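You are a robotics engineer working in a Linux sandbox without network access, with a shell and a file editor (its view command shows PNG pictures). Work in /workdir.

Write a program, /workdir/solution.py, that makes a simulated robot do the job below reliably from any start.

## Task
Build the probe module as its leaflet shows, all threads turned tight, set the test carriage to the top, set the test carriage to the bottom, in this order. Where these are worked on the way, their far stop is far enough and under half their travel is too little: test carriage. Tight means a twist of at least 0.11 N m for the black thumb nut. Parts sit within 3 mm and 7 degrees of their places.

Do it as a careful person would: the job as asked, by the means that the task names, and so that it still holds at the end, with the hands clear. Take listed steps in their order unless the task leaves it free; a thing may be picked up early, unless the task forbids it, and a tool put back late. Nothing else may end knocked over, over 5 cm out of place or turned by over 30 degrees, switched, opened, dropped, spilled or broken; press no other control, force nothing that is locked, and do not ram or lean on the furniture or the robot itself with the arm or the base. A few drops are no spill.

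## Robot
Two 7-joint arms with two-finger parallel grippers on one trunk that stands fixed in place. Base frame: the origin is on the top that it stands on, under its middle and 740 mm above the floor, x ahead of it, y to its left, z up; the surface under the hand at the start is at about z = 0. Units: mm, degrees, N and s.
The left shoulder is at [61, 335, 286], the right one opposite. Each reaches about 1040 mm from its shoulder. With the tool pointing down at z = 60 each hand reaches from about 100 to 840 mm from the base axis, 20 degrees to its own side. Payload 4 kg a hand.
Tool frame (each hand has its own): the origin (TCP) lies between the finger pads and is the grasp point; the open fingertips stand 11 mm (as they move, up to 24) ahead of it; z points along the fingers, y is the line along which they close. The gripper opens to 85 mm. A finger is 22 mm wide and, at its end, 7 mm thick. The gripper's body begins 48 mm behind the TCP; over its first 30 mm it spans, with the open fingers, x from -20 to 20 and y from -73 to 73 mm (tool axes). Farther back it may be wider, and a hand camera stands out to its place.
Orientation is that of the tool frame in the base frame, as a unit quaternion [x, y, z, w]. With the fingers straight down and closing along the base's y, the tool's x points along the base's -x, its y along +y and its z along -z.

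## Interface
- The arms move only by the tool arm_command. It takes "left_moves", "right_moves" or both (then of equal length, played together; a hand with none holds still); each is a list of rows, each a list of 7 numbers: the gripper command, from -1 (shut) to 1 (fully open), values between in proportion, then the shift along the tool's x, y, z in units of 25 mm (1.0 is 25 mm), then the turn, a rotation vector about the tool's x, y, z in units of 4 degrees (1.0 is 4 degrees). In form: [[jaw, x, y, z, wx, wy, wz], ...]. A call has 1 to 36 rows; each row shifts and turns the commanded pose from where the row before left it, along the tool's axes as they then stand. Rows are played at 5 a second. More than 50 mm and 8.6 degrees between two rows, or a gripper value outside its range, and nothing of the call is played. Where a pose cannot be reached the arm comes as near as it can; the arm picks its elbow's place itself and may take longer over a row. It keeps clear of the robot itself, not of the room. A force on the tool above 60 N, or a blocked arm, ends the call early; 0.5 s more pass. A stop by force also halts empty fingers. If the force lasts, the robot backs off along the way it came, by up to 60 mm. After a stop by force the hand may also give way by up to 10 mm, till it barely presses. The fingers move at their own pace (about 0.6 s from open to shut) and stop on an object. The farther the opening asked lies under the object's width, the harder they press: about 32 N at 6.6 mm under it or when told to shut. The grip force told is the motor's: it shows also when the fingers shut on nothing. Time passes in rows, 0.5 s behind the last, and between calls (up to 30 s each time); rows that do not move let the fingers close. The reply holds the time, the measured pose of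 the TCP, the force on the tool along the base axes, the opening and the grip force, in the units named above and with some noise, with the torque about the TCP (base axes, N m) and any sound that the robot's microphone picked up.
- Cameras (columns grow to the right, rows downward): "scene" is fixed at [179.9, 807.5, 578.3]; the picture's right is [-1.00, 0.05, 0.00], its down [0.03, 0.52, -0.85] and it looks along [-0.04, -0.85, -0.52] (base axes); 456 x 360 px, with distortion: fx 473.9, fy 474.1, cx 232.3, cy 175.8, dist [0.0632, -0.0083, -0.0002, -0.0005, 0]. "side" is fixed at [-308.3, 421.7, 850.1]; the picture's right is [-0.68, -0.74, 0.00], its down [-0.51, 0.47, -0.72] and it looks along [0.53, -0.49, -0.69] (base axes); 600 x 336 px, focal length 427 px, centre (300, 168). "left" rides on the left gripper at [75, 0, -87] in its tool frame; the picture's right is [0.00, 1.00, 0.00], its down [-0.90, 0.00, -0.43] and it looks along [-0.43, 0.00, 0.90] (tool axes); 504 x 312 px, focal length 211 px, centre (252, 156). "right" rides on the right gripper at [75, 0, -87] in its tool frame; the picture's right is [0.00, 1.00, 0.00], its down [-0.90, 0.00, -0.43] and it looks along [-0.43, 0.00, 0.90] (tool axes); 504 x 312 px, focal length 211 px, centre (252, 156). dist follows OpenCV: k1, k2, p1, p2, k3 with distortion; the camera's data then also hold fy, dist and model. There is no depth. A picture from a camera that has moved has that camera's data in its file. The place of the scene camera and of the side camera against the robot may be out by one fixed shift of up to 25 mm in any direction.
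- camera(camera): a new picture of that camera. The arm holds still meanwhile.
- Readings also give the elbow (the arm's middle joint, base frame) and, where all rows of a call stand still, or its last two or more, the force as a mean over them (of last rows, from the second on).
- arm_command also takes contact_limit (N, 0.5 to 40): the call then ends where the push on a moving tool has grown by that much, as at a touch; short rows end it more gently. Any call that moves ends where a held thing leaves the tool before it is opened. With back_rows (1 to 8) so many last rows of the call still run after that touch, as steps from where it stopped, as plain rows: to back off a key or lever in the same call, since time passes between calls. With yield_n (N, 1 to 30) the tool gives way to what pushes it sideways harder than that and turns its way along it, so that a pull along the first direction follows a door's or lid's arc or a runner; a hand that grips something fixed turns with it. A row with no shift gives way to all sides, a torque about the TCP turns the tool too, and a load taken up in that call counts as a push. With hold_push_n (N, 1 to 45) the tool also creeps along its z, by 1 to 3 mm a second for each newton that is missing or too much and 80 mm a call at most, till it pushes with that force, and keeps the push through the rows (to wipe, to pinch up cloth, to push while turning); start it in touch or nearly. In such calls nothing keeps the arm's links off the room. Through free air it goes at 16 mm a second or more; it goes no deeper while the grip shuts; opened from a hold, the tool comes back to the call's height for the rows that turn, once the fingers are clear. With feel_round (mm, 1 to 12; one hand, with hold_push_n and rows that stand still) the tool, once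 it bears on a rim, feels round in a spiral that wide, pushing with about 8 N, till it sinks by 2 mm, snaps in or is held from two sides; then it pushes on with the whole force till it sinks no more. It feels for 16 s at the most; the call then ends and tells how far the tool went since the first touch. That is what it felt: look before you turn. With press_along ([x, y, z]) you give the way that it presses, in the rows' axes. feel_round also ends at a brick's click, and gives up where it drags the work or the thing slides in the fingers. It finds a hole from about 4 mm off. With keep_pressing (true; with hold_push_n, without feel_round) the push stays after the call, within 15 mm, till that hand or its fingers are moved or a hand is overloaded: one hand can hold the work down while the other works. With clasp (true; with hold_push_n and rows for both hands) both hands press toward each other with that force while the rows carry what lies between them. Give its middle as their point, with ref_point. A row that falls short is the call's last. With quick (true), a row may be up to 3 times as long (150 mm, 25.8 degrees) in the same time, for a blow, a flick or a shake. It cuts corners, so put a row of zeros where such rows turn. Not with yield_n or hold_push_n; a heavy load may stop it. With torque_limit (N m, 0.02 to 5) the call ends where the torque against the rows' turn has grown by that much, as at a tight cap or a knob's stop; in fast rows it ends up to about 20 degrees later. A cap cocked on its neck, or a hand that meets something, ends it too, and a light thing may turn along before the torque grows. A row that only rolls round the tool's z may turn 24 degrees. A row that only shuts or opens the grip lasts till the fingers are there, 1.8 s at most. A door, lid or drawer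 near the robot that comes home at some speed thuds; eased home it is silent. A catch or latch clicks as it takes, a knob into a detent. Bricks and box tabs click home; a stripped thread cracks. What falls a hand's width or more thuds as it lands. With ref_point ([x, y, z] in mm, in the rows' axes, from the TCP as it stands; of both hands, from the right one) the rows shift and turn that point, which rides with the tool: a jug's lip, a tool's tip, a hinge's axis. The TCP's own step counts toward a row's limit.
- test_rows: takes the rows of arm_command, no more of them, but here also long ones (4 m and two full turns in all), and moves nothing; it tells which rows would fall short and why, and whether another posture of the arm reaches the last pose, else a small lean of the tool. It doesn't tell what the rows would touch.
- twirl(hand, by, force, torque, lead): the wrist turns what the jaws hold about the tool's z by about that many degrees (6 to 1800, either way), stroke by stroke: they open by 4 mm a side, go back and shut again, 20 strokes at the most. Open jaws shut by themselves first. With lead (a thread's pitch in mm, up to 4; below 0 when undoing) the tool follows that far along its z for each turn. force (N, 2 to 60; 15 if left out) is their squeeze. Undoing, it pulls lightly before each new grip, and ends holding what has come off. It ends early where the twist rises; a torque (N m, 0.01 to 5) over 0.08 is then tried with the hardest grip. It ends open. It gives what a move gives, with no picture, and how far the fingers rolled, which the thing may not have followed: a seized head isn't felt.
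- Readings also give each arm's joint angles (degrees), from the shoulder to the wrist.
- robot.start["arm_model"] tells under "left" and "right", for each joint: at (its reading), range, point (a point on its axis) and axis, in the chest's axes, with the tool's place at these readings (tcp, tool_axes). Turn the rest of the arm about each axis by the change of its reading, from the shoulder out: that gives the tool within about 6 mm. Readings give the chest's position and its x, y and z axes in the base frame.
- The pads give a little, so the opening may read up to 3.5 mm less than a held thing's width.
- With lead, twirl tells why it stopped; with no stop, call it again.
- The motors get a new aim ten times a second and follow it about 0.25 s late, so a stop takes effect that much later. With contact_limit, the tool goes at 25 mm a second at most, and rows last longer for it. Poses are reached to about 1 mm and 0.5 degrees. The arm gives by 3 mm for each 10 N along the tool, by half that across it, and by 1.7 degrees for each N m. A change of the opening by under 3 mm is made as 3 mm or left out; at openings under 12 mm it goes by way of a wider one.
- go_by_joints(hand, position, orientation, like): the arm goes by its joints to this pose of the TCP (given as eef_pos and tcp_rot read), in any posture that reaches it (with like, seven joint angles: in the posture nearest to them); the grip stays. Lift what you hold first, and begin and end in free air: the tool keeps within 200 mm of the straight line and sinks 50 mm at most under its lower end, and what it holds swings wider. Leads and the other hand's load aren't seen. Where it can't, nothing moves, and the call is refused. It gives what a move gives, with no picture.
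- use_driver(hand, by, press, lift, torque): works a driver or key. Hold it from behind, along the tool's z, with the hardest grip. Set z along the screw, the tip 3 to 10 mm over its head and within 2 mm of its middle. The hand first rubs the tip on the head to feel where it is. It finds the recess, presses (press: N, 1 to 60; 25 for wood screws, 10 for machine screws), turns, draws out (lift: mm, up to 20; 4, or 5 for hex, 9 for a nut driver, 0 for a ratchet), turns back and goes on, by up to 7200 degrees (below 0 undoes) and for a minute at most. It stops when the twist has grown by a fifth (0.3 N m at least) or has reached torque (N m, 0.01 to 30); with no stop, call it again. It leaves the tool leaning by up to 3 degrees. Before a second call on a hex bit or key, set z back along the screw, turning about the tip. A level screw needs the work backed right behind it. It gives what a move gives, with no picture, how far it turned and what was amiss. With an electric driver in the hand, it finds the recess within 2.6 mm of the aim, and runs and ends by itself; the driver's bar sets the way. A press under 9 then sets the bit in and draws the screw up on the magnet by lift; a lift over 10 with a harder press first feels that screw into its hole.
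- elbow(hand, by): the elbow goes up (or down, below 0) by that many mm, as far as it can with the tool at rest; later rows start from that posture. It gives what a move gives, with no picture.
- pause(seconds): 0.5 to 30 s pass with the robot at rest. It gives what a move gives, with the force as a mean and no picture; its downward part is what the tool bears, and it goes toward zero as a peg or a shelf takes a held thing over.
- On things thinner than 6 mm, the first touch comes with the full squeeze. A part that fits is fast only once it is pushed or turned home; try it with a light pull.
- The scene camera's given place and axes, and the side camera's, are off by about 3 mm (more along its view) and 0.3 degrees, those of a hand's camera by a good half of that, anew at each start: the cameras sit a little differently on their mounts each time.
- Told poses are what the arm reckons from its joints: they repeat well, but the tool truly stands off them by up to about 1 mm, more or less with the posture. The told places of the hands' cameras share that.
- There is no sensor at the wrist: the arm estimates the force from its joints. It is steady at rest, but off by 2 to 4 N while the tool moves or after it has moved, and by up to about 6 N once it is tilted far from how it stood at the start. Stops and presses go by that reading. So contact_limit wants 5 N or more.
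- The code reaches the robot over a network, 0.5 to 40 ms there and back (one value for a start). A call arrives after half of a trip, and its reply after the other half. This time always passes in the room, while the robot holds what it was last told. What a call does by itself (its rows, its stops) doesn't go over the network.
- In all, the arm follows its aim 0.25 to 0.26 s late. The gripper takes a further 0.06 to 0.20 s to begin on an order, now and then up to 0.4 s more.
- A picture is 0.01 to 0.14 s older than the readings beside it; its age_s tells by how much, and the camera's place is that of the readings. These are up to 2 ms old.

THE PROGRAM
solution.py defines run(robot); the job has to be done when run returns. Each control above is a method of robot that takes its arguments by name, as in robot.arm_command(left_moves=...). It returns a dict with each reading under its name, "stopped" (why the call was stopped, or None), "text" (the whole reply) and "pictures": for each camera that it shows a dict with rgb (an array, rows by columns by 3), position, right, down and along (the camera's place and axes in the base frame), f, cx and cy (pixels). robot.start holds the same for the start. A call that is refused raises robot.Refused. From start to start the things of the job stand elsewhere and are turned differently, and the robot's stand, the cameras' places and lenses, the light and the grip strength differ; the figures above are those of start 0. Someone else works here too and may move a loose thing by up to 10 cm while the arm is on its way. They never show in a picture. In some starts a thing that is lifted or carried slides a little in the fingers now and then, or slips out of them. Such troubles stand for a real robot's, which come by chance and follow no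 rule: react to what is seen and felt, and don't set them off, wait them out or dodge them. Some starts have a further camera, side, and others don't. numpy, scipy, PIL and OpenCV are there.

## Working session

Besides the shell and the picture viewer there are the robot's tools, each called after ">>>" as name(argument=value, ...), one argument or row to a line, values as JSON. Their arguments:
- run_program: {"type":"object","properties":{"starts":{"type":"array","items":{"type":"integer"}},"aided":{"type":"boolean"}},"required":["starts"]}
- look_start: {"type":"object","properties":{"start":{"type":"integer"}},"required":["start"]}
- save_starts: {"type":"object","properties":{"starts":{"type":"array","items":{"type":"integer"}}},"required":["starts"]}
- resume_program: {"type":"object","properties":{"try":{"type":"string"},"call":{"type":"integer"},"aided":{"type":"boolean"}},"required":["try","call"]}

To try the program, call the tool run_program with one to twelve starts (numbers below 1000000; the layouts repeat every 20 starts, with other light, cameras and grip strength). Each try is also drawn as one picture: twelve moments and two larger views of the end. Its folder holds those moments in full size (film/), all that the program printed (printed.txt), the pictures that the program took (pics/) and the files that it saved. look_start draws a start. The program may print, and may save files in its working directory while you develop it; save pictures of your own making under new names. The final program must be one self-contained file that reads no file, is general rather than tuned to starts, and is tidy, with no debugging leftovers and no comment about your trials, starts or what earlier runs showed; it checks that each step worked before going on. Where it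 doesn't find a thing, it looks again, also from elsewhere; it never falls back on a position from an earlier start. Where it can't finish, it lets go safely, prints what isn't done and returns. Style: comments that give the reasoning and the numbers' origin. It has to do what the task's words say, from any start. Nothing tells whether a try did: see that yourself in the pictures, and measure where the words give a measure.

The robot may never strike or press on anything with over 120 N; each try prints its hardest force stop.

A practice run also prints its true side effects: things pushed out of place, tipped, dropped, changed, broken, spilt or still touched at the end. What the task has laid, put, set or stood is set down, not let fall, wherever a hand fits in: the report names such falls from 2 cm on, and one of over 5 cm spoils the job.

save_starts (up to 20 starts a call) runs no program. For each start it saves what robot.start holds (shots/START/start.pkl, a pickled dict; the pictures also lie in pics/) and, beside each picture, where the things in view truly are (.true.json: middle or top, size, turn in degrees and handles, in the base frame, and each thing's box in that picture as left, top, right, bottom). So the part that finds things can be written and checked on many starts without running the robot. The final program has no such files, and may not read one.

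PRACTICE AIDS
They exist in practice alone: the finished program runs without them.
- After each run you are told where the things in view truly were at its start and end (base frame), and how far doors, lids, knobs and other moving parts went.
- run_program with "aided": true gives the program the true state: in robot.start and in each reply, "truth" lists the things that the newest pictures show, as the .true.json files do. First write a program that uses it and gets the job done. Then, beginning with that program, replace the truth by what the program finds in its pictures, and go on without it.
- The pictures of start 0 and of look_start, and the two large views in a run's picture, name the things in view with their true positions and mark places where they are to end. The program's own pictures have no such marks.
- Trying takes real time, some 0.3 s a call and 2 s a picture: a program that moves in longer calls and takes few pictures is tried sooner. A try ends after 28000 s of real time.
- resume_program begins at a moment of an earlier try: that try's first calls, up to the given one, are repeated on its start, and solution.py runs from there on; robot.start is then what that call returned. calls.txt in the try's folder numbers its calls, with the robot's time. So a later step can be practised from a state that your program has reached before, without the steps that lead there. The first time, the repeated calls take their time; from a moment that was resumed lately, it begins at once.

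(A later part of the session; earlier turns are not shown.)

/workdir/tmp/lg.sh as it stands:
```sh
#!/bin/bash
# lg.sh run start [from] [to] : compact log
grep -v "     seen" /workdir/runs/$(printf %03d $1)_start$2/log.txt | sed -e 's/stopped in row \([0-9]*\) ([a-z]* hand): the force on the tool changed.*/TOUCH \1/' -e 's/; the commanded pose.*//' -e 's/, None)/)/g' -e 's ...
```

```bash
cd /workdir; W=170 tmp/lg.sh 27 23 | grep -v "in hand" | sed -n '/STEP 3/,$p' | head -130
```

```text
568#350] STEP 3
568#350] PLAN thumb nut [460.9 -188.2 7. ] 0 0 0.83 right yaw -90 lean 0 open 33 cost 1.2 tipped None [19. 26. 0. 104. -0. 49. 71.] [([461, -188, 7], 0, 107.0)]
575#355] PLAN thumb nut [460. -187.5 7. ] 0 0 0.87 right yaw -90 lean 0 open 33 cost 0.7 tipped None [19. 26. 0. 104. -0. 49. 71.] [([461, -188, 7], 0, 107.0)]
578#357] near 0.84 [] [0.81] [459.9 -187.7 7. ] 0.0 0.0 [([461, -188, 7], 0, 107.0)]
583#360] shut 19.6 22.4 [-0.3 -0.5 -0.2] [0.5 -0.2 0.6]
583#361] grip [-1.1 0. -0. ]
586#364] PLACE thumb nut yaw 0 cost 1.5 [53. 24. -0. 103. 0. 53. 128.]
593#370] stand [1. -0.7 -0.2] [346.2 4.9 0.1] 0.2 0.59
597#372] insert [-0.1 0.4 -1.8] [0.4 -0.4 3.5]
599#373] press [-0.1 0.4 -1.8] [0.3 -0.6 4.7]
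600#375] ease [0. 0. 0.] [0.3 -0.6 4.7] [1. -0.2 2. ]
603#377] TIGHTEN right 15 -105 15.5 [52. 24. -0. 103. 0. 52. 143.]
603#377] back off [[395., 6., 174.], [370., 6., 174.]]
608#383] stand [-1.4 0.5 0.8] [344.9 5.4 0.9] 0.27 0.62
612#385] stroke 5.97 [-0.3 -0.3 -0.2] 120 20.0 [0.3 0.7 3.2] [-0.13 0.24 0.07]
618#387] stroke 5.64 [-0.3 -0.4 -0. ] 120 20.0 [1.5 -0.3 2. ] [0.14 0.2 0.15]
623#389] stroke 5.3 [-0.3 -0.4 0.2] 120 20.0 [-0.2 0.1 2.6] [0.16 0.14 -0.12]
628#391] stroke 4.97 [-0.2 0.3 -0.5] 120 20.0 [1.5 0.4 3.1] [-0.1 0.26 0.07]
633#393] stroke 4.64 [-0.2 -0.3 0.5] 120 20.0 [-0.6 -0.1 3.7] [-0.02 0.52 0.06]
639#395] stroke 4.3 [-0.2 0.2 -0.1] 120 20.0 [1.7 -0.3 3.7] [0.16 0.57 0.18]
644#397] stroke 3.97 [-0.6 -0.6 0.1] 120 20.0 [-0.3 -0.4 3.1] [-0.12 0.43 0.01]
649#399] stroke 3.64 [-0.1 -0.2 -0. ] 120 20.0 [0.9 -0.2 3.5] [0.01 0.24 0.14]
655#401] stroke 3.3 [0. 0.2 0.2] 120 20.0 [1.6 1.4 3. ] [-0.07 0.58 0.07]
660#403] stroke 2.97 [-0.2 0.4 0. ] 120 20.0 [0.1 0.4 3.8] [-0.02 0.1 0.04]
665#405] stroke 2.64 [-0.4 -0.3 0.4] 120 19.6 [-0.5 -0.7 3.2] [0.07 0.1 -0.01]
670#407] stroke 2.3 [-0.4 -0.4 0.3] 120 19.6 [0.6 0.4 3.3] [-0.18 0.28 0.06]
676#409] stroke 1.97 [-0.4 -0.8 0.6] 120 19.6 [-1.1 -0.8 3.9] [-0.26 0.11 0.04]
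681#411] stroke 1.64 [-0.3 -0.3 0.5] 120 19.6 [0.8 0.8 2.6] [0. 0.2 0.11]
686#413] stroke 1.31 [-0.3 0.2 0.5] 120 19.6 [1.2 -1. 2.5] [-0.02 0.35 0.1 ]
692#415] stroke 0.97 [-0.4 -0. 0.6] 120 19.6 [1.8 1.1 4. ] [-0.09 0.29 0.04]
697#417] stroke 0.64 [-0.3 -0.3 0.3] 120 19.2 [1.2 0. 3.5] [-0.09 0.36 0.05]
702#419] stroke 0.31 [0. -0.2 0.2] 120 19.2 [0.5 0.2 4.5] [0.05 0.26 0.14]
709#421] stroke -0.03 [-0.1 0.2 0.5] 120 20.0 [1.6 -0.1 3.2] [-0.04 0.42 0.18]
711#423] > arm_command stopped in row 4 (right hand): the torque grew by the amount asked
713#423] stroke -0.05 [0.4 -0. 0.4] 3 19.6 [2.4 1.7 1.5] [-0.27 0.19 -0.26]
718#425] stroke -0.39 [-0.1 0.3 0.3] 120 20.0 [1. -0.7 3.1] [-0.05 0.13 0.2 ]
720#427] > arm_command stopped in row 3 (right hand): the torque grew by the amount asked
722#427] stroke -0.42 [0.1 -0.1 -0.3] 8 20.0 [1.7 0.1 1.4] [0. 0.12 -0.08]
723#429] > arm_command stopped in row 4 (right hand): the torque grew by the amount asked
725#429] stroke -0.47 [0.4 -0.1 -0.2] 21 19.6 [0.8 -0.2 1.2] [-0.06 0.31 0.03]
729#431] stroke -0.81 [-0.4 -0.2 -0.5] 120 20.0 [0.4 -2.1 3. ] [0.11 0.33 0.08]
731#433] > arm_command stopped in row 4 (right hand): the torque grew by the amount asked
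733#433] stroke -0.87 [1.5 -0.6 -0.5] 23 19.6 [0.8 0.1 1.2] [0.08 0.1 0.05]
734#435] > arm_command stopped in row 3 (right hand): the torque grew by the amount asked
736#435] stroke -0.9 [0.1 -0.1 0.7] 1 20.0 [1.4 -0.3 1.3] [-0.1 0.25 0.11]
741#437] stroke -1.23 [-0.1 0.8 -0.3] 119 20.0 [-0.3 0.4 2.5] [-0.02 -0.02 0.36]
743#439] > arm_command stopped in row 4 (right hand): the torque grew by the amount asked
745#439] stroke -1.29 [-0.9 -0.1 -0.5] 23 19.6 [2.4 1.1 0.6] [-0.02 0.27 0.09]
747#441] > arm_command stopped in row 6 (right hand): the torque grew by the amount asked
749#441] stroke -1.44 [-0.6 0.2 -0.9] 54 19.6 [0.9 0.5 0.5] [-0.09 0.12 0.17]
751#443] > arm_command stopped in row 3 (right hand): the torque grew by the amount asked
752#443] stroke -1.47 [0.5 -0.2 -0.5] 10 20.0 [1.3 -0.7 1.5] [0.17 0.16 0.28]
755#445] back off [[395., 5., 169.], [370., 5., 169.]]
761#450] CHECK thumb nut [-0.7 0. -0.5] 0.75 0.75 else [0. 0. 16.5] 0.21 [0.5 -0.6 -0.1] right -30 [393.9 5.6 123.6] [([394, 5, 123], 0, 159.0)]
761#450] STEP 2
761#450] PLAN thumb nut [280.5 -36.7 7. ] 0 0 0.66 right yaw -135 lean 15 open 33 cost 13.3 tipped None [104. 13. 57. 136. -26. 23. 19.] [([281, -37, 7], 0, -116.0)]
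771#454] PLAN thumb nut [280. -36.5 7. ] 0 0 0.91 right yaw -135 lean 15 open 33 cost 10.8 tipped None [104. 13. 57. 136. -26. 23. 18.] [([281, -37, 7], 0, -116.0)]
775#456] near 0.9 [] [0.3] [279.9 -36.4 7. ] 0.0 0.0 [([281, -37, 7], 0, -116.0)]
776#457] INSPECT [280. -36. 7.] right 0 20 3.5
781#460] PLAN thumb nut [280.6 -37. 7. ] 0 0 0.8 right yaw -135 lean 15 open 33 cost 12.3 tipped None [104. 13. 57. 136. -26. 23. 19.] [([281, -37, 7], 0, -116.0)]
791#464] PLAN thumb nut [280.2 -36.6 7. ] 0 0 0.88 right yaw -135 lean 15 open 33 cost 10.6 tipped None [104. 13. 57. 136. -26. 23. 18.] [([281, -37, 7], 0, -116.0)]
794#466] near 0.89 [] [0.3] [280.2 -36.4 7. ] 0.0 0.0 [([281, -37, 7], 0, -116.0)]
796#467] INSPECT [280. -36. 7.] right -30 20 2.7
801#471] PLAN thumb nut [280.7 -36.8 7. ] 0 0 0.8 right yaw -135 lean 15 open 33 cost 12.0 tipped None [104. 13. 57. 136. -26. 23. 19.] [([281, -37, 7], 0, -116.0)]
811#476] PLAN thumb nut [280. -36.6 7. ] 0 0 0.92 right yaw -135 lean 15 open 33 cost 10.7 tipped None [104. 13. 57. 136. -26. 23. 18.] [([281, -37, 7], 0, -116.0)]
815#478] near 0.92 [] [0.3] [280.1 -36.5 7. ] 0.0 0.0 [([281, -37, 7], 0, -116.0)]
817#479] INSPECT [280. -37. 7.] right -30 20 2.4
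822#483] PLAN thumb nut [280.5 -36.9 7. ] 0 0 0.81 right yaw -135 lean 15 open 33 cost 12.1 tipped None [104. 13. 57. 136. -26. 23. 19.] [([281, -37, 7], 0, -116.0)]
832#488] PLAN thumb nut [280. -36.6 7. ] 0 0 0.9 right yaw -135 lean 15 open 33 cost 10.7 tipped None [104. 13. 57. 136. -26. 23. 18.] [([281, -37, 7], 0, -116.0)]
836#490] near 0.9 [] [0.3] [280. -36.5 7. ] 0.0 0.0 [([281, -37, 7], 0, -116.0)]
838#491] INSPECT [280. -36. 7.] right -30 20 2.6
843#494] PLAN thumb nut [280.8 -36.9 7. ] 0 0 0.77 right yaw -135 lean 15 open 33 cost 11.8 tipped None [104. 13. 57. 136. -26. 23. 19.] [([281, -37, 7], 0, -116.0)]
851#498] PLAN thumb nut [280.1 -36.5 7. ] 0 0 0.92 right yaw -135 lean 15 open 33 cost 10.7 tipped None [104. 13. 57. 136. -26. 23. 18.] [([281, -37, 7], 0, -116.0)]
855#500] near 0.92 [] [0.25] [280.1 -36.4 7. ] 0.0 0.0 [([281, -37, 7], 0, -116.0)]
857#501] INSPECT [280. -36. 7.] right 150 20 3.0
863#505] PLAN thumb nut [280. -36.1 7. ] 0 0 0.79 right yaw -135 lean 15 open 33 cost 12.0 tipped None [13. 17. -53. 133. 41. 27. -53.] [([281, -37, 7], 0, -116.0)]
872#509] PLAN thumb nut [281. -37. 7.] 0 0 0.92 right yaw -135 lean 15 open 33 cost 9.2 tipped None [12. 17. -53. 133. 41. 27. -53.] [([281, -37, 7], 0, -116.0)]
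876#511] near 0.91 [] [0.36] [281. -36.9 7. ] 0.0 0.0 [([281, -37, 7], 0, -116.0)]
877#512] INSPECT [281. -37. 7.] right 120 0 1.7
882#515] PLAN thumb nut [281. -36.4 7. ] 0 0 0.73 right yaw 60 lean 15 open 33 cost 16.2 tipped None [98. 13. 57. 136. -36. 27. -132.] [([281, -37, 7], 0, -116.0)]
891#519] PLAN thumb nut [280.7 -36.5 7. ] 0 0 0.78 right yaw -135 lean 15 open 33 cost 12.4 tipped None [12. 17. -53. 133. 41. 27. -53.] [([281, -37, 7], 0, -116.0)]
901#523] PLAN thumb nut [280.9 -36.9 7. ] 0 0 0.9 right yaw -135 lean 15 open 33 cost 9.3 tipped None [12. 17. -53. 133. 41. 27. -53.] [([281, -37, 7], 0, -116.0)]
905#525] near 0.9 [] [0.33] [280.9 -36.7 7. ] 0.0 0.0 [([281, -37, 7], 0, -116.0)]
907#526] INSPECT [281. -37. 7.] right 120 0 1.9
912#529] PLAN thumb nut [281. -36.2 7. ] 0 0 0.73 right yaw 60 lean 15 open 33 cost 16.3 tipped None [98. 13. 57. 136. -36. 27. -132.] [([281, -37, 7], 0, -116.0)]
921#533] TROUBLE the thumb nut could not be taken
921#533] back off [[264., -67., 148.]]
923#534] PLAN thumb nut [280.6 -36.2 7. ] 0 0 0.77 right yaw -135 lean 15 open 33 cost 12.8 tipped None [12. 17. -53. 133. 41. 27. -53.] [([281, -37, 7], 0, -116.0)]
932#538] PLAN thumb nut [280.9 -36.9 7. ] 0 0 0.91 right yaw -135 lean 15 open 33 cost 9.3 tipped None [12. 17. -53. 133. 41. 27. -53.] [([281, -37, 7], 0, -116.0)]
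936#540] near 0.9 [] [0.35] [280.8 -36.7 7. ] 0.0 0.0 [([281, -37, 7], 0, -116.0)]
938#541] INSPECT [281. -37. 7.] right 120 0 2.3
943#544] PLAN thumb nut [280.8 -36.3 7. ] 0 0 0.74 right yaw -135 lean 15 open 33 cost 14.2 tipped None [12. 17. -54. 134. 42. 27. -53.] [([281, -37, 7], 0, -116.0)]
952#548] PLAN thumb nut [280.7 -36.9 7. ] 0 0 0.93 right yaw -135 lean 15 open 33 cost 12.6 tipped None [11. 17. -54. 134. 42. 27. -53.] [([281, -37, 7], 0, -116.0)]
957#550] near 0.92 [] [0.61] [280.8 -36.6 7. ] 0.0 -0.0 [([281, -37, 7], 0, -116.0)]
962#553] shut 19.6 22.8 [0.4 -0. 0.1] [0.2 0.2 1.5]
962#554] grip [-0. 0. 0.]
966#557] PLACE thumb nut yaw -180 cost 1.2 [55. 23. 0. 106. 18. 44. -67.]
972#563] stand [-1.2 0.6 0.1] [343.6 6. 1.1] 0.33 0.59
976#565] insert [0.9 -0.1 -1.4] [3.8 -2. 3.1]
978#566] press [0.9 -0.1 -1.5] [2.2 -3.1 5.4]
979#568] ease [0. -0.1 0.1] [2.2 -3.1 5.4] [1.3 -0.9 0.4]
982#570] TIGHTEN right -105 75 13.8 [46. 29. -0. 95. 0. 56. 29.]
991#576] stand [0.6 -0.6 0.1] [344.2 5.4 1.1] 0.51 0.63
997#578] stroke 5.79 [0.5 0.5 -0.1] 180 20.0 [2.1 1. 2.7] [-0.02 0.28 0.15]
1003#580] stroke 5.3 [0.5 0.5 0.3] 180 20.0 [0.8 -0.6 2. ] [0.08 0.07 0.01]
1010#582] stroke 4.8 [0.7 0.9 0.4] 180 20.0 [2.4 1.8 3.4] [0.15 0.02 0.14]
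1017#584] stroke 4.3 [0.6 1. 0.1] 180 20.0 [2. 2.6 2.2] [0.08 0.19 0. ]
1024#586] stroke 3.8 [0.3 0.8 0.2] 180 19.6 [1. -1.3 3.2] [-0.06 0.09 0.17]
1031#588] stroke 3.3 [0.4 0.6 0. ] 180 19.6 [1.1 0.3 4.9] [-0.09 0.08 0.08]
1038#590] stroke 2.8 [0.4 0.5 -0.3] 180 19.6 [2. -0.9 2.2] [-0.02 0.28 0.01]
1044#592] stroke 2.3 [0.5 0.9 0.1] 180 19.2 [2.5 2.4 1.7] [-0.15 -0.1 0.22]
1051#594] stroke 1.8 [0.3 0.7 0.2] 180 19.2 [2.8 2. 1.4] [-0.12 0.09 0.08]
1058#596] stroke 1.3 [0.6 0.9 0.6] 180 19.2 [2.5 2.4 1.9] [0. -0.06 0.05]
1065#598] stroke 0.8 [0.2 0.2 -0.2] 180 19.2 [1.6 -0.5 2.7] [-0.1 0.11 0.12]
1072#600] stroke 0.3 [0.4 0.4 -0.2] 180 19.2 [-0.6 -1.2 1.8] [-0.01 -0.11 0.1 ]
1075#602] > arm_command stopped in row 8 (right hand): the torque grew by the amount asked
1079#602] stroke -0.01 [1.4 0. -0.6] 110 19.6 [2.8 0.9 1.9] [-0.24 0.15 0.18]
1081#604] > arm_command stopped in row 5 (right hand): the torque grew by the amount asked
1084#604] stroke -0.15 [-1. -0.4 -1.2] 52 19.6 [0.4 -0.3 2. ] [-0.33 0.08 0.01]
1090#606] stroke -0.65 [0.4 0.7 -0.3] 180 20.0 [-2.2 -1.7 2.5] [-0.17 -0.07 0.09]
1095#608] > arm_command stopped in row 4 (right hand): the torque grew by the amount asked
1097#608] stroke -0.71 [0.9 0.2 -1.2] 21 19.6 [0.1 0.7 2.8] [-0.09 0.12 0.08]
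1098#610] > arm_command stopped in row 4 (right hand): the torque grew by the amount asked
1100#610] stroke -0.77 [0.5 0. -0.9] 22 19.6 [1.2 -1.1 1.2] [-0.17 0.11 0.19]
1105#612] stroke -1.27 [0.4 0.6 0.3] 180 20.0 [1.3 -1. 4.5] [-0.21 0.17 0.25]
1109#614] > arm_command stopped in row 5 (right hand): the torque grew by the amount asked
1111#614] stroke -1.42 [0.3 0.4 -1.2] 55 19.6 [0.7 0. 1.5] [0.04 0.17 -0.1 ]
1113#616] > arm_command stopped in row 7 (right hand): the torque grew by the amount asked
1116#616] stroke -1.66 [0.8 0.2 -1. ] 84 19.6 [0.9 1.5 1.4] [-0.21 0.15 -0.14]
1118#618] > arm_command stopped in row 5 (right hand): the torque grew by the amount asked
```

```bash
cd /workdir && W=170 tmp/lg.sh 27 41 | grep -v "in hand" | sed -n '/STEP 12/,/STEP 10/p' | head -80;  W=170 tmp/lg.sh 27 41 | grep "STEP\|TROUBLE\|CHECK\|near\|feel\|moved" | cut -c1-130
```

```text
100#37] STEP 12
100#37] PLAN guide bush [238.7 24.2 10. ] 0 0 0.81 right yaw 30 lean 0 open 36 cost 4.9 tipped None [63. 23. 0. 109. -0. 48. 147.] [([239, 24, 10], 0, -48.0)]
134#41] PLAN guide bush [239. 24. 10.] 0 0 0.84 right yaw 30 lean 0 open 36 cost 4.1 tipped None [63. 23. 0. 109. -0. 48. 147.] [([239, 24, 10], 0, -48.0)]
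137#43] near 0.84 [0.1 0.11 0.56 0.08 0.19] [0.85] [239. 24. 10.] 0.0 0.0 [([239, 24, 10], 0, -48.0)]
142#46] shut 21.1 24.0 [-0.2 0. -0.3] [0.4 0.2 1.6]
142#47] grip [0.4 0.1 0. ]
146#50] PLACE guide bush yaw 0 cost 7.5 [50. 32. 0. 86. -0. 62. 130.]
151#56] stand [0.4 -0.5 0. ] [345.4 55.1 0. ] -0.07 0.77
158#58] insert [0. 0.3 -0.1] [0.8 -0.5 6. ]
160#59] press [0.4 0.3 -1.1] [-0.8 -2.8 13.6]
161#61] ease [0. -0.1 0. ] [-0.8 -2.8 13.6] [0.9 0.2 1.4]
168#66] CHECK guide bush [0. 0. 0.] 0.92 0.84 else [0.7 0. 6.5] 0.34 [-0.1 0.4 -0.2] right 30 [321. 55.1 55. ] [([321, 55, 55], 0, -77.0)]
168#66] STEP 11
168#66] PLAN plunger [417.7 224. 8.2] 84 -60 0.4 right yaw -60 lean 0 open 32 cost 5.2 tipped 84 [56. 55. -0. 47. -0. 77. 64.] [([418, 224, 8], 86, 24.0)]
176#70] PLAN plunger [417.8 223.5 7.5] 85 -61 0.43 right yaw -61 lean 1 open 32 cost 3.5 tipped 84 [56. 55. -0. 48. -1. 76. 64.] [([418, 224, 8], 86, 24.0)]
178#72] near 0.65 [0.11 0.07 0.22 0.1 ] [0.72] [417.6 223.3 6.8] 85.6 -60.3 [([418, 224, 8], 86, 24.0)]
183#75] shut 17.6 23.5 [-0. 0.1 -0.1] [0.5 -0.6 1.4]
183#76] grip [-0.2 0.2 -0. ]
187#79] ASIDE [231. 225. 26.] 60 0 [63. 48. -20. 72. 16. 63. 156.]
193#82] ASIDE [191. 186. 26.] 60 0 [63. 43. -22. 84. 17. 57. 151.]
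196#85] ASIDE [191. 186. 26.] 60 0 [63. 43. -22. 84. 17. 57. 151.]
199#87] > arm_command TOUCH 11
202#87] down [-0.3 0.1 -1.4] [-0.5 -0.4 2. ]
203#89] ease [0. 0.1 0. ] [-0.5 -0.4 2. ] [-0.1 0. 2.2]
207#91] PLAN plunger [185.3 176. 7.9] 84 60 0.52 right yaw -120 lean 19 open 32 cost 11.7 tipped 0 [72. 62. 0. 37. -4. 100. -12.] [([185, 176, 99], 85, 142.0)]
217#94] PLAN plunger [182.6 174. 7.3] 85 57 0.45 right yaw -123 lean 20 open 32 cost 9.1 tipped 0 [71. 63. 0. 36. -5. 100. -15.] [([185, 175, 8], 82, 137.0)]
219#96] near 0.56 [0.06 0.07 0.09 0.1 ] [0.59] [183.6 174.4 7.8] 83.3 60.3 [([185, 175, 8], 82, 137.0)]
224#99] shut 17.6 23.8 [-0.2 -0.3 -0.7] [0.2 0.7 2. ]
224#100] grip [-0.3 -0.2 0. ]
228#103] ASIDE [208. 216. 57.] 180 65 [86. 63. -34. 80. 84. 101. -145.]
239#108] ASIDE [208. 216. 57.] 180 65 [86. 63. -34. 80. 84. 101. -145.]
241#110] > arm_command TOUCH 12
244#110] down [0.3 0.2 -1.1] [1.7 2. 2.4]
246#112] ease [0. 0.1 0. ] [1.7 2. 2.4] [1.9 2.1 2. ]
249#114] PLAN plunger [225.6 215.9 28. ] 0 0 0.52 right yaw 180 lean 0 open 32 cost 7.4 tipped None [73. 41. -0. 70. 0. 69. -73.] [([225, 216, 119], 2, 36.0)]
259#119] PLAN plunger [226.2 216.1 28. ] 0 0 0.78 right yaw 180 lean 0 open 32 cost 4.5 tipped None [73. 41. -0. 70. 0. 69. -73.] [([227, 216, 28], 0, 36.0)]
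261#121] near 0.74 [0.11 0.06 0.24 0.08] [0.71] [226.2 216.2 28. ] 0.0 0.0 [([227, 216, 28], 0, 36.0)]
267#124] shut 17.6 24.1 [0. -0.1 -0.1] [-0.5 0.9 1.9]
267#125] grip [0.8 0. 0. ]
270#128] PLACE plunger yaw 0 cost 9.6 [50. 31. 0. 84. -0. 65. 130.]
283#133] stand [0. -0. 0.4] [345.4 55.1 0.4] 0.03 0.78
284#135] > arm_command TOUCH 34
292#135] insert [-0.4 -0.4 0.1] [-0.6 -0.2 2. ]
293#136] press [-0.4 -0.3 -0. ] [-1.3 -1.3 5.7]
295#138] ease [0. -0.1 0.1] [-1.3 -1.3 5.7] [-0.7 -0.5 1.6]
302#143] CHECK plunger [0. 0. -0.5] 0.66 0.66 else [-0.7 0. 12. ] 0.06 [-0.5 0.6 -0.2] right 30 [320.8 55.1 59.1] [([320, 55, 59], 0, -145.0)]
302#143] STEP 10
0#0] STEP 13
100#37] STEP 12
137#43] near 0.84 [0.1 0.11 0.56 0.08 0.19] [0.85] [239. 24. 10.] 0.0 0.0 [([239, 24, 10], 0, -48.0)]
168#66] CHECK guide bush [0. 0. 0.] 0.92 0.84 else [0.7 0. 6.5] 0.34 [-0.1 0.4 -0.2] right 30 [321. 55.1 55. ] [([321, 55, 55], 0,
168#66] STEP 11
178#72] near 0.65 [0.11 0.07 0.22 0.1 ] [0.72] [417.6 223.3 6.8] 85.6 -60.3 [([418, 224, 8], 86, 24.0)]
219#96] near 0.56 [0.06 0.07 0.09 0.1 ] [0.59] [183.6 174.4 7.8] 83.3 60.3 [([185, 175, 8], 82, 137.0)]
261#121] near 0.74 [0.11 0.06 0.24 0.08] [0.71] [226.2 216.2 28. ] 0.0 0.0 [([227, 216, 28], 0, 36.0)]
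302#143] CHECK plunger [0. 0. -0.5] 0.66 0.66 else [-0.7 0. 12. ] 0.06 [-0.5 0.6 -0.2] right 30 [320.8 55.1 59.1] [([320, 55, 59],
302#143] STEP 10
308#148] near 0.8 [0.12 0.18 0.12] [0.8] [281.4 -68.9 17. ] 0.0 -0.0 [([281, -69, 17], 0, 147.0)]
337#170] CHECK spring [0.7 0. 0.5] 0.66 0.6 else [0.7 0. 3. ] 0.16 [-0.4 0.1 0.3] right 30 [321. 55. 91.9] [([322, 56, 92], 0, 147
337#170] STEP 9
347#176] near 0.61 [0.09 0. 0.03] [0.76] [440.6 289. 20. ] 0.0 31.8 [([440, 289, 20], 0, -60.0)]
374#192] feel [-0.7 0.2 -0.1] [1.2 0.3 1.2]
385#202] CHECK sensor board [-0.7 0. 0.5] 0.5 0.41 else [-0.7 0. 3. ] 0.24 [1.2 -0.8 0. ] right 0 [342.1 54.9 75.1] [([342, 55, 75
385#202] STEP 8
421#213] near 0.56 [0.06 0.1 0.07] [0.5] [133.3 -236.6 21. ] 0.0 46.8 [([133, -237, 21], 0, 45.0)]
465#237] CHECK motor [0. 0. 0.5] 0.63 0.57 else [0. 0. 6.5] 0.32 [0.2 0.1 -0.2] left 30 [365.9 55.1 76.1] [([366, 55, 76], 0, 180.
465#237] STEP 7
470#242] near 0.68 [0.07 0.14] [0.7] [318.9 -198. 5.8] 0.0 -0.0 [([319, -198, 6], 0, 79.0)]
514#276] CHECK encoder wheel [0. 0. 0.] 0.74 0.73 else [0. 0. 11.5] 0.22 [0.5 0.1 -0.4] left 30 [366.1 55. 93.8] [([366, 55, 94], 
514#276] STEP 6
533#284] near 0.52 [0.1] [0.5] [96.8 -10.5 29. ] 0.0 0.0 [([96, -11, 29], 0, 24.0)]
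576#308] CHECK spacer tube [-0.7 0. -0.5] 0.71 0.66 else [0. 0. 23.] 0.21 [-0.1 0.3 0.1] left 30 [394.3 55.1 83.6] [([394, 55, 84]
576#308] STEP 5
584#313] near 0.47 [0.07] [0.5] [384.1 -289.9 29. ] 0.0 -0.0 [([385, -290, 29], 0, 171.0)]
616#335] CHECK spacer tube [-0.7 0. 0. ] 0.71 0.71 else [-0.7 0. 3. ] 0.12 [-0. 0.3 0.1] left 30 [296.4 55.3 83.4] [([296, 55, 84]
616#335] STEP 4
624#340] near 0.86 [0.] [0.93] [389.2 -73.9 30.3] 0.0 131.0 [([389, -74, 30], 0, 41.0)]
662#364] CHECK cover [0.7 0. 0. ] 0.93 0.51 else [-0.7 0. 11.5] 0.13 [0.5 0.9 0.1] left 30 [345. 55.1 84.4] [([345, 55, 86], 0, -9
662#364] STEP 3
667#369] near 0.75 [] [0.69] [255.4 -199.9 7. ] 0.0 -0.0 [([256, -200, 7], 0, 62.0)]
689#385] feel [-1.7 0.6 1.3] [-1. 0. 0.8]
837#440] CHECK thumb nut [-0.7 0. -0.5] 0.83 0.83 else [0.7 0. 16.5] 0.29 [-0.2 0.5 -0.1] left 60 [395. 55.1 121.8] [([394, 55, 12
837#440] STEP 2
844#445] near 0.61 [] [0.78] [164. 24.8 7. ] 0.0 0.0 [([164, 25, 7], 0, -146.0)]
978#506] CHECK thumb nut [0. 0. 0.5] 0.81 0.8 else [0.7 0. 3. ] 0.23 [0.2 0.6 0. ] left 150 [296.7 55.5 121.4] [([296, 55, 123], 0
978#506] STEP 1
999#517] moved 149.1 False [-0.5 -3. -12.4] 15.7
1009#521] moved -0.0 False [-3.8 -2.5 1.9] 15.7
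```

```bash
cd /workdir && W=170 tmp/lg.sh 27 41 | grep -v "in hand" | sed -n '/STEP 1$/,$p'; W=170 tmp/lg.sh 27 41 | grep -v "in hand" | sed -n '/STEP 3$/,/STEP 2$/p' | grep -v "stroke [1-5]"; W=170 tmp/lg.sh 27 23 | grep -v "in hand" | sed -n '/STEP 9$/,/STEP 8$/p' | tail -14
```

```text
978#506] STEP 1
978#506] CARRIAGE (150, 0) left 90 10 [84. -67.7 66.2] 32 4.2 [48. 40. 0. 75. 7. 73. 39.]
985#511] stand [-0.2 0.6 0.4] [345.5 55.9 -0.9] 0.03 0.57
989#514] shut 16.0 [-0.6 0.3 -0.1] [-0.9 1.4 0.5]
999#517] moved 149.1 False [-0.5 -3. -12.4] 15.7
999#518] truth [([415, 53, 213], None, None, 150.0)]
1009#521] moved -0.0 False [-3.8 -2.5 1.9] 15.7
1009#522] truth [([415, 53, 63], None, None, 0.2)]
1013#525] resync [-0.2 2.7 -0.7]
1015#529] stand [0.1 0.3 -0.2] [345.6 56.2 -0.2] 0.15 0.58
1015#529] truth [([415, 53, 64], None, None, 0.9)]
1015#529] back off [[430., -30., 172.], [404., -30., 172.]]
1024#532] END 0
662#364] STEP 3
662#364] PLAN thumb nut [255.7 -199.9 7. ] 0 0 0.93 left yaw 0 lean 0 open 33 cost 0.9 tipped None [70. 42. -0. 74. 0. 64. 110.] [([256, -200, 7], 0, 62.0)]
665#367] PLAN thumb nut [255.5 -200. 7. ] 0 0 0.81 left yaw 0 lean 0 open 33 cost 0.5 tipped None [70. 42. -0. 74. 0. 64. 110.] [([256, -200, 7], 0, 62.0)]
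667#369] near 0.75 [] [0.69] [255.4 -199.9 7. ] 0.0 -0.0 [([256, -200, 7], 0, 62.0)]
672#372] shut 19.8 23.8 [-0.2 0.1 0. ] [-0.8 1.1 0. ]
672#373] grip [-0. -0. -0.]
676#376] PLACE thumb nut yaw 0 cost 0.9 [47. 19. 0. 112. -0. 50. 133.]
680#381] stand [1.4 -0.1 -0.4] [346.4 55. -1.4] -0.27 0.58
681#383] > arm_command TOUCH 9
684#383] insert [-0.3 0.3 11.5] [-0.7 1.4 0.6]
686#384] nudge [-0.6 0.1 11. ] [-3.9 2.3 6.8]
686#385] > arm_command the left tool went since the first touch: [-1, 0.5, -9.6] | stopped in row 3 (left hand): it sank and bears again, or is held from two sides
689#385] feel [-1.7 0.6 1.3] [-1. 0. 0.8]
691#387] ease [0.1 0. 0. ] [-1. 0. 0.8] [-0.4 0.5 0.2]
692#388] press [-1.6 0.6 1.3] [-1.4 1.3 4.4]
694#390] ease [0. 0. 0.] [-1.4 1.3 4.4] [-0.7 0.6 0.6]
696#392] TIGHTEN left 105 -75 18.0 [-1. 62. -98. 110. 62. 87. -36.]
711#399] stand [-0.4 0.3 0.5] [346. 55.3 -0.9] -0.2 0.49
789#421] stroke 0.8 [-1. 0.1 -0.1] 180 19.2 [-3.8 0.8 2. ] [-0.18 -0.07 0.01]
797#423] stroke 0.3 [-1.1 -0. 0.2] 180 19.2 [-4.7 2.5 1.4] [-0.23 -0.09 -0.06]
806#425] stroke -0.2 [-0.6 -0.9 0.6] 180 19.5 [-3.6 -0.9 1.5] [-0.01 0.03 -0.18]
815#427] stroke -0.7 [-0.7 -1. -0.5] 180 19.5 [-4.9 -1. 1.1] [-0.11 -0.12 -0.07]
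819#429] > arm_command stopped in row 6 (left hand): the torque grew by the amount asked
822#429] stroke -0.88 [-1. 0.1 -1.7] 67 19.5 [-1. 0.7 0.7] [0.01 -0.19 0. ]
824#431] > arm_command stopped in row 4 (left hand): the torque grew by the amount asked
825#431] stroke -0.91 [-1.1 -0. -1.5] 9 19.5 [-0.8 2.4 -1. ] [-0.07 -0.15 -0.01]
827#433] > arm_command stopped in row 4 (left hand): the torque grew by the amount asked
828#433] stroke -0.94 [-0.8 -1.2 -0.1] 8 19.5 [-1.5 0.6 -0.8] [-0.09 -0.25 -0.07]
831#435] back off [[395., 55., 168.], [370., 55., 168.], [370., 55., 193.]]
837#440] CHECK thumb nut [-0.7 0. -0.5] 0.83 0.83 else [0.7 0. 16.5] 0.29 [-0.2 0.5 -0.1] left 60 [395. 55.1 121.8] [([394, 55, 123], 0, 26.0)]
837#440] STEP 2
291#162] > arm_command TOUCH 24
296#162] insert [0.1 0.4 8.6] [2.5 0.3 1.4]
299#163] nudge [0.4 0.8 8.5] [1.9 -0.2 7.1]
299#164] > arm_command the right tool went since the first touch: [-0.9, -0.7, -8.9] | stopped in row 3 (right hand): it sank and bears again, or is held from two sides
311#164] feel [-0.5 -0. -0.6] [2. 0.2 3. ]
313#166] ease [0.1 0. 0.1] [2. 0.2 3. ] [1.4 0. 3. ]
314#167] press [-0.4 0.2 -0.7] [-0.8 -2.4 15.1]
316#169] ease [0. -0.2 0.2] [-0.8 -2.4 15.1] [1.2 -0.3 3.1]
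322#174] CHECK sensor board [-0.7 0. -1.5] 0.52 0.47 else [0.7 0. 10. ] 0.2 [0.3 -0.1 0.1] right 0 [341.9 5.6 75.6] [([341, 5, 75], 4, -90.0)]
322#174] HOLDER [358. 104. -0.] [0.2 -49.4 0. ] right 1.8
328#179] near 0.77 [0.09 0.02 0.03] [0.76] [320.1 126.1 12. ] 0.0 -29.9 [([320, 126, 12], 0, -120.0)]
333#182] shut 36.0 23.3 [-0.3 -0.2 0. ] [1.4 1.2 0.9]
337#185] ease [-0.1 0.1 0. ] [0.3 0.6 0.8] [0.3 0.7 0.8]
340#187] STEP 8
```

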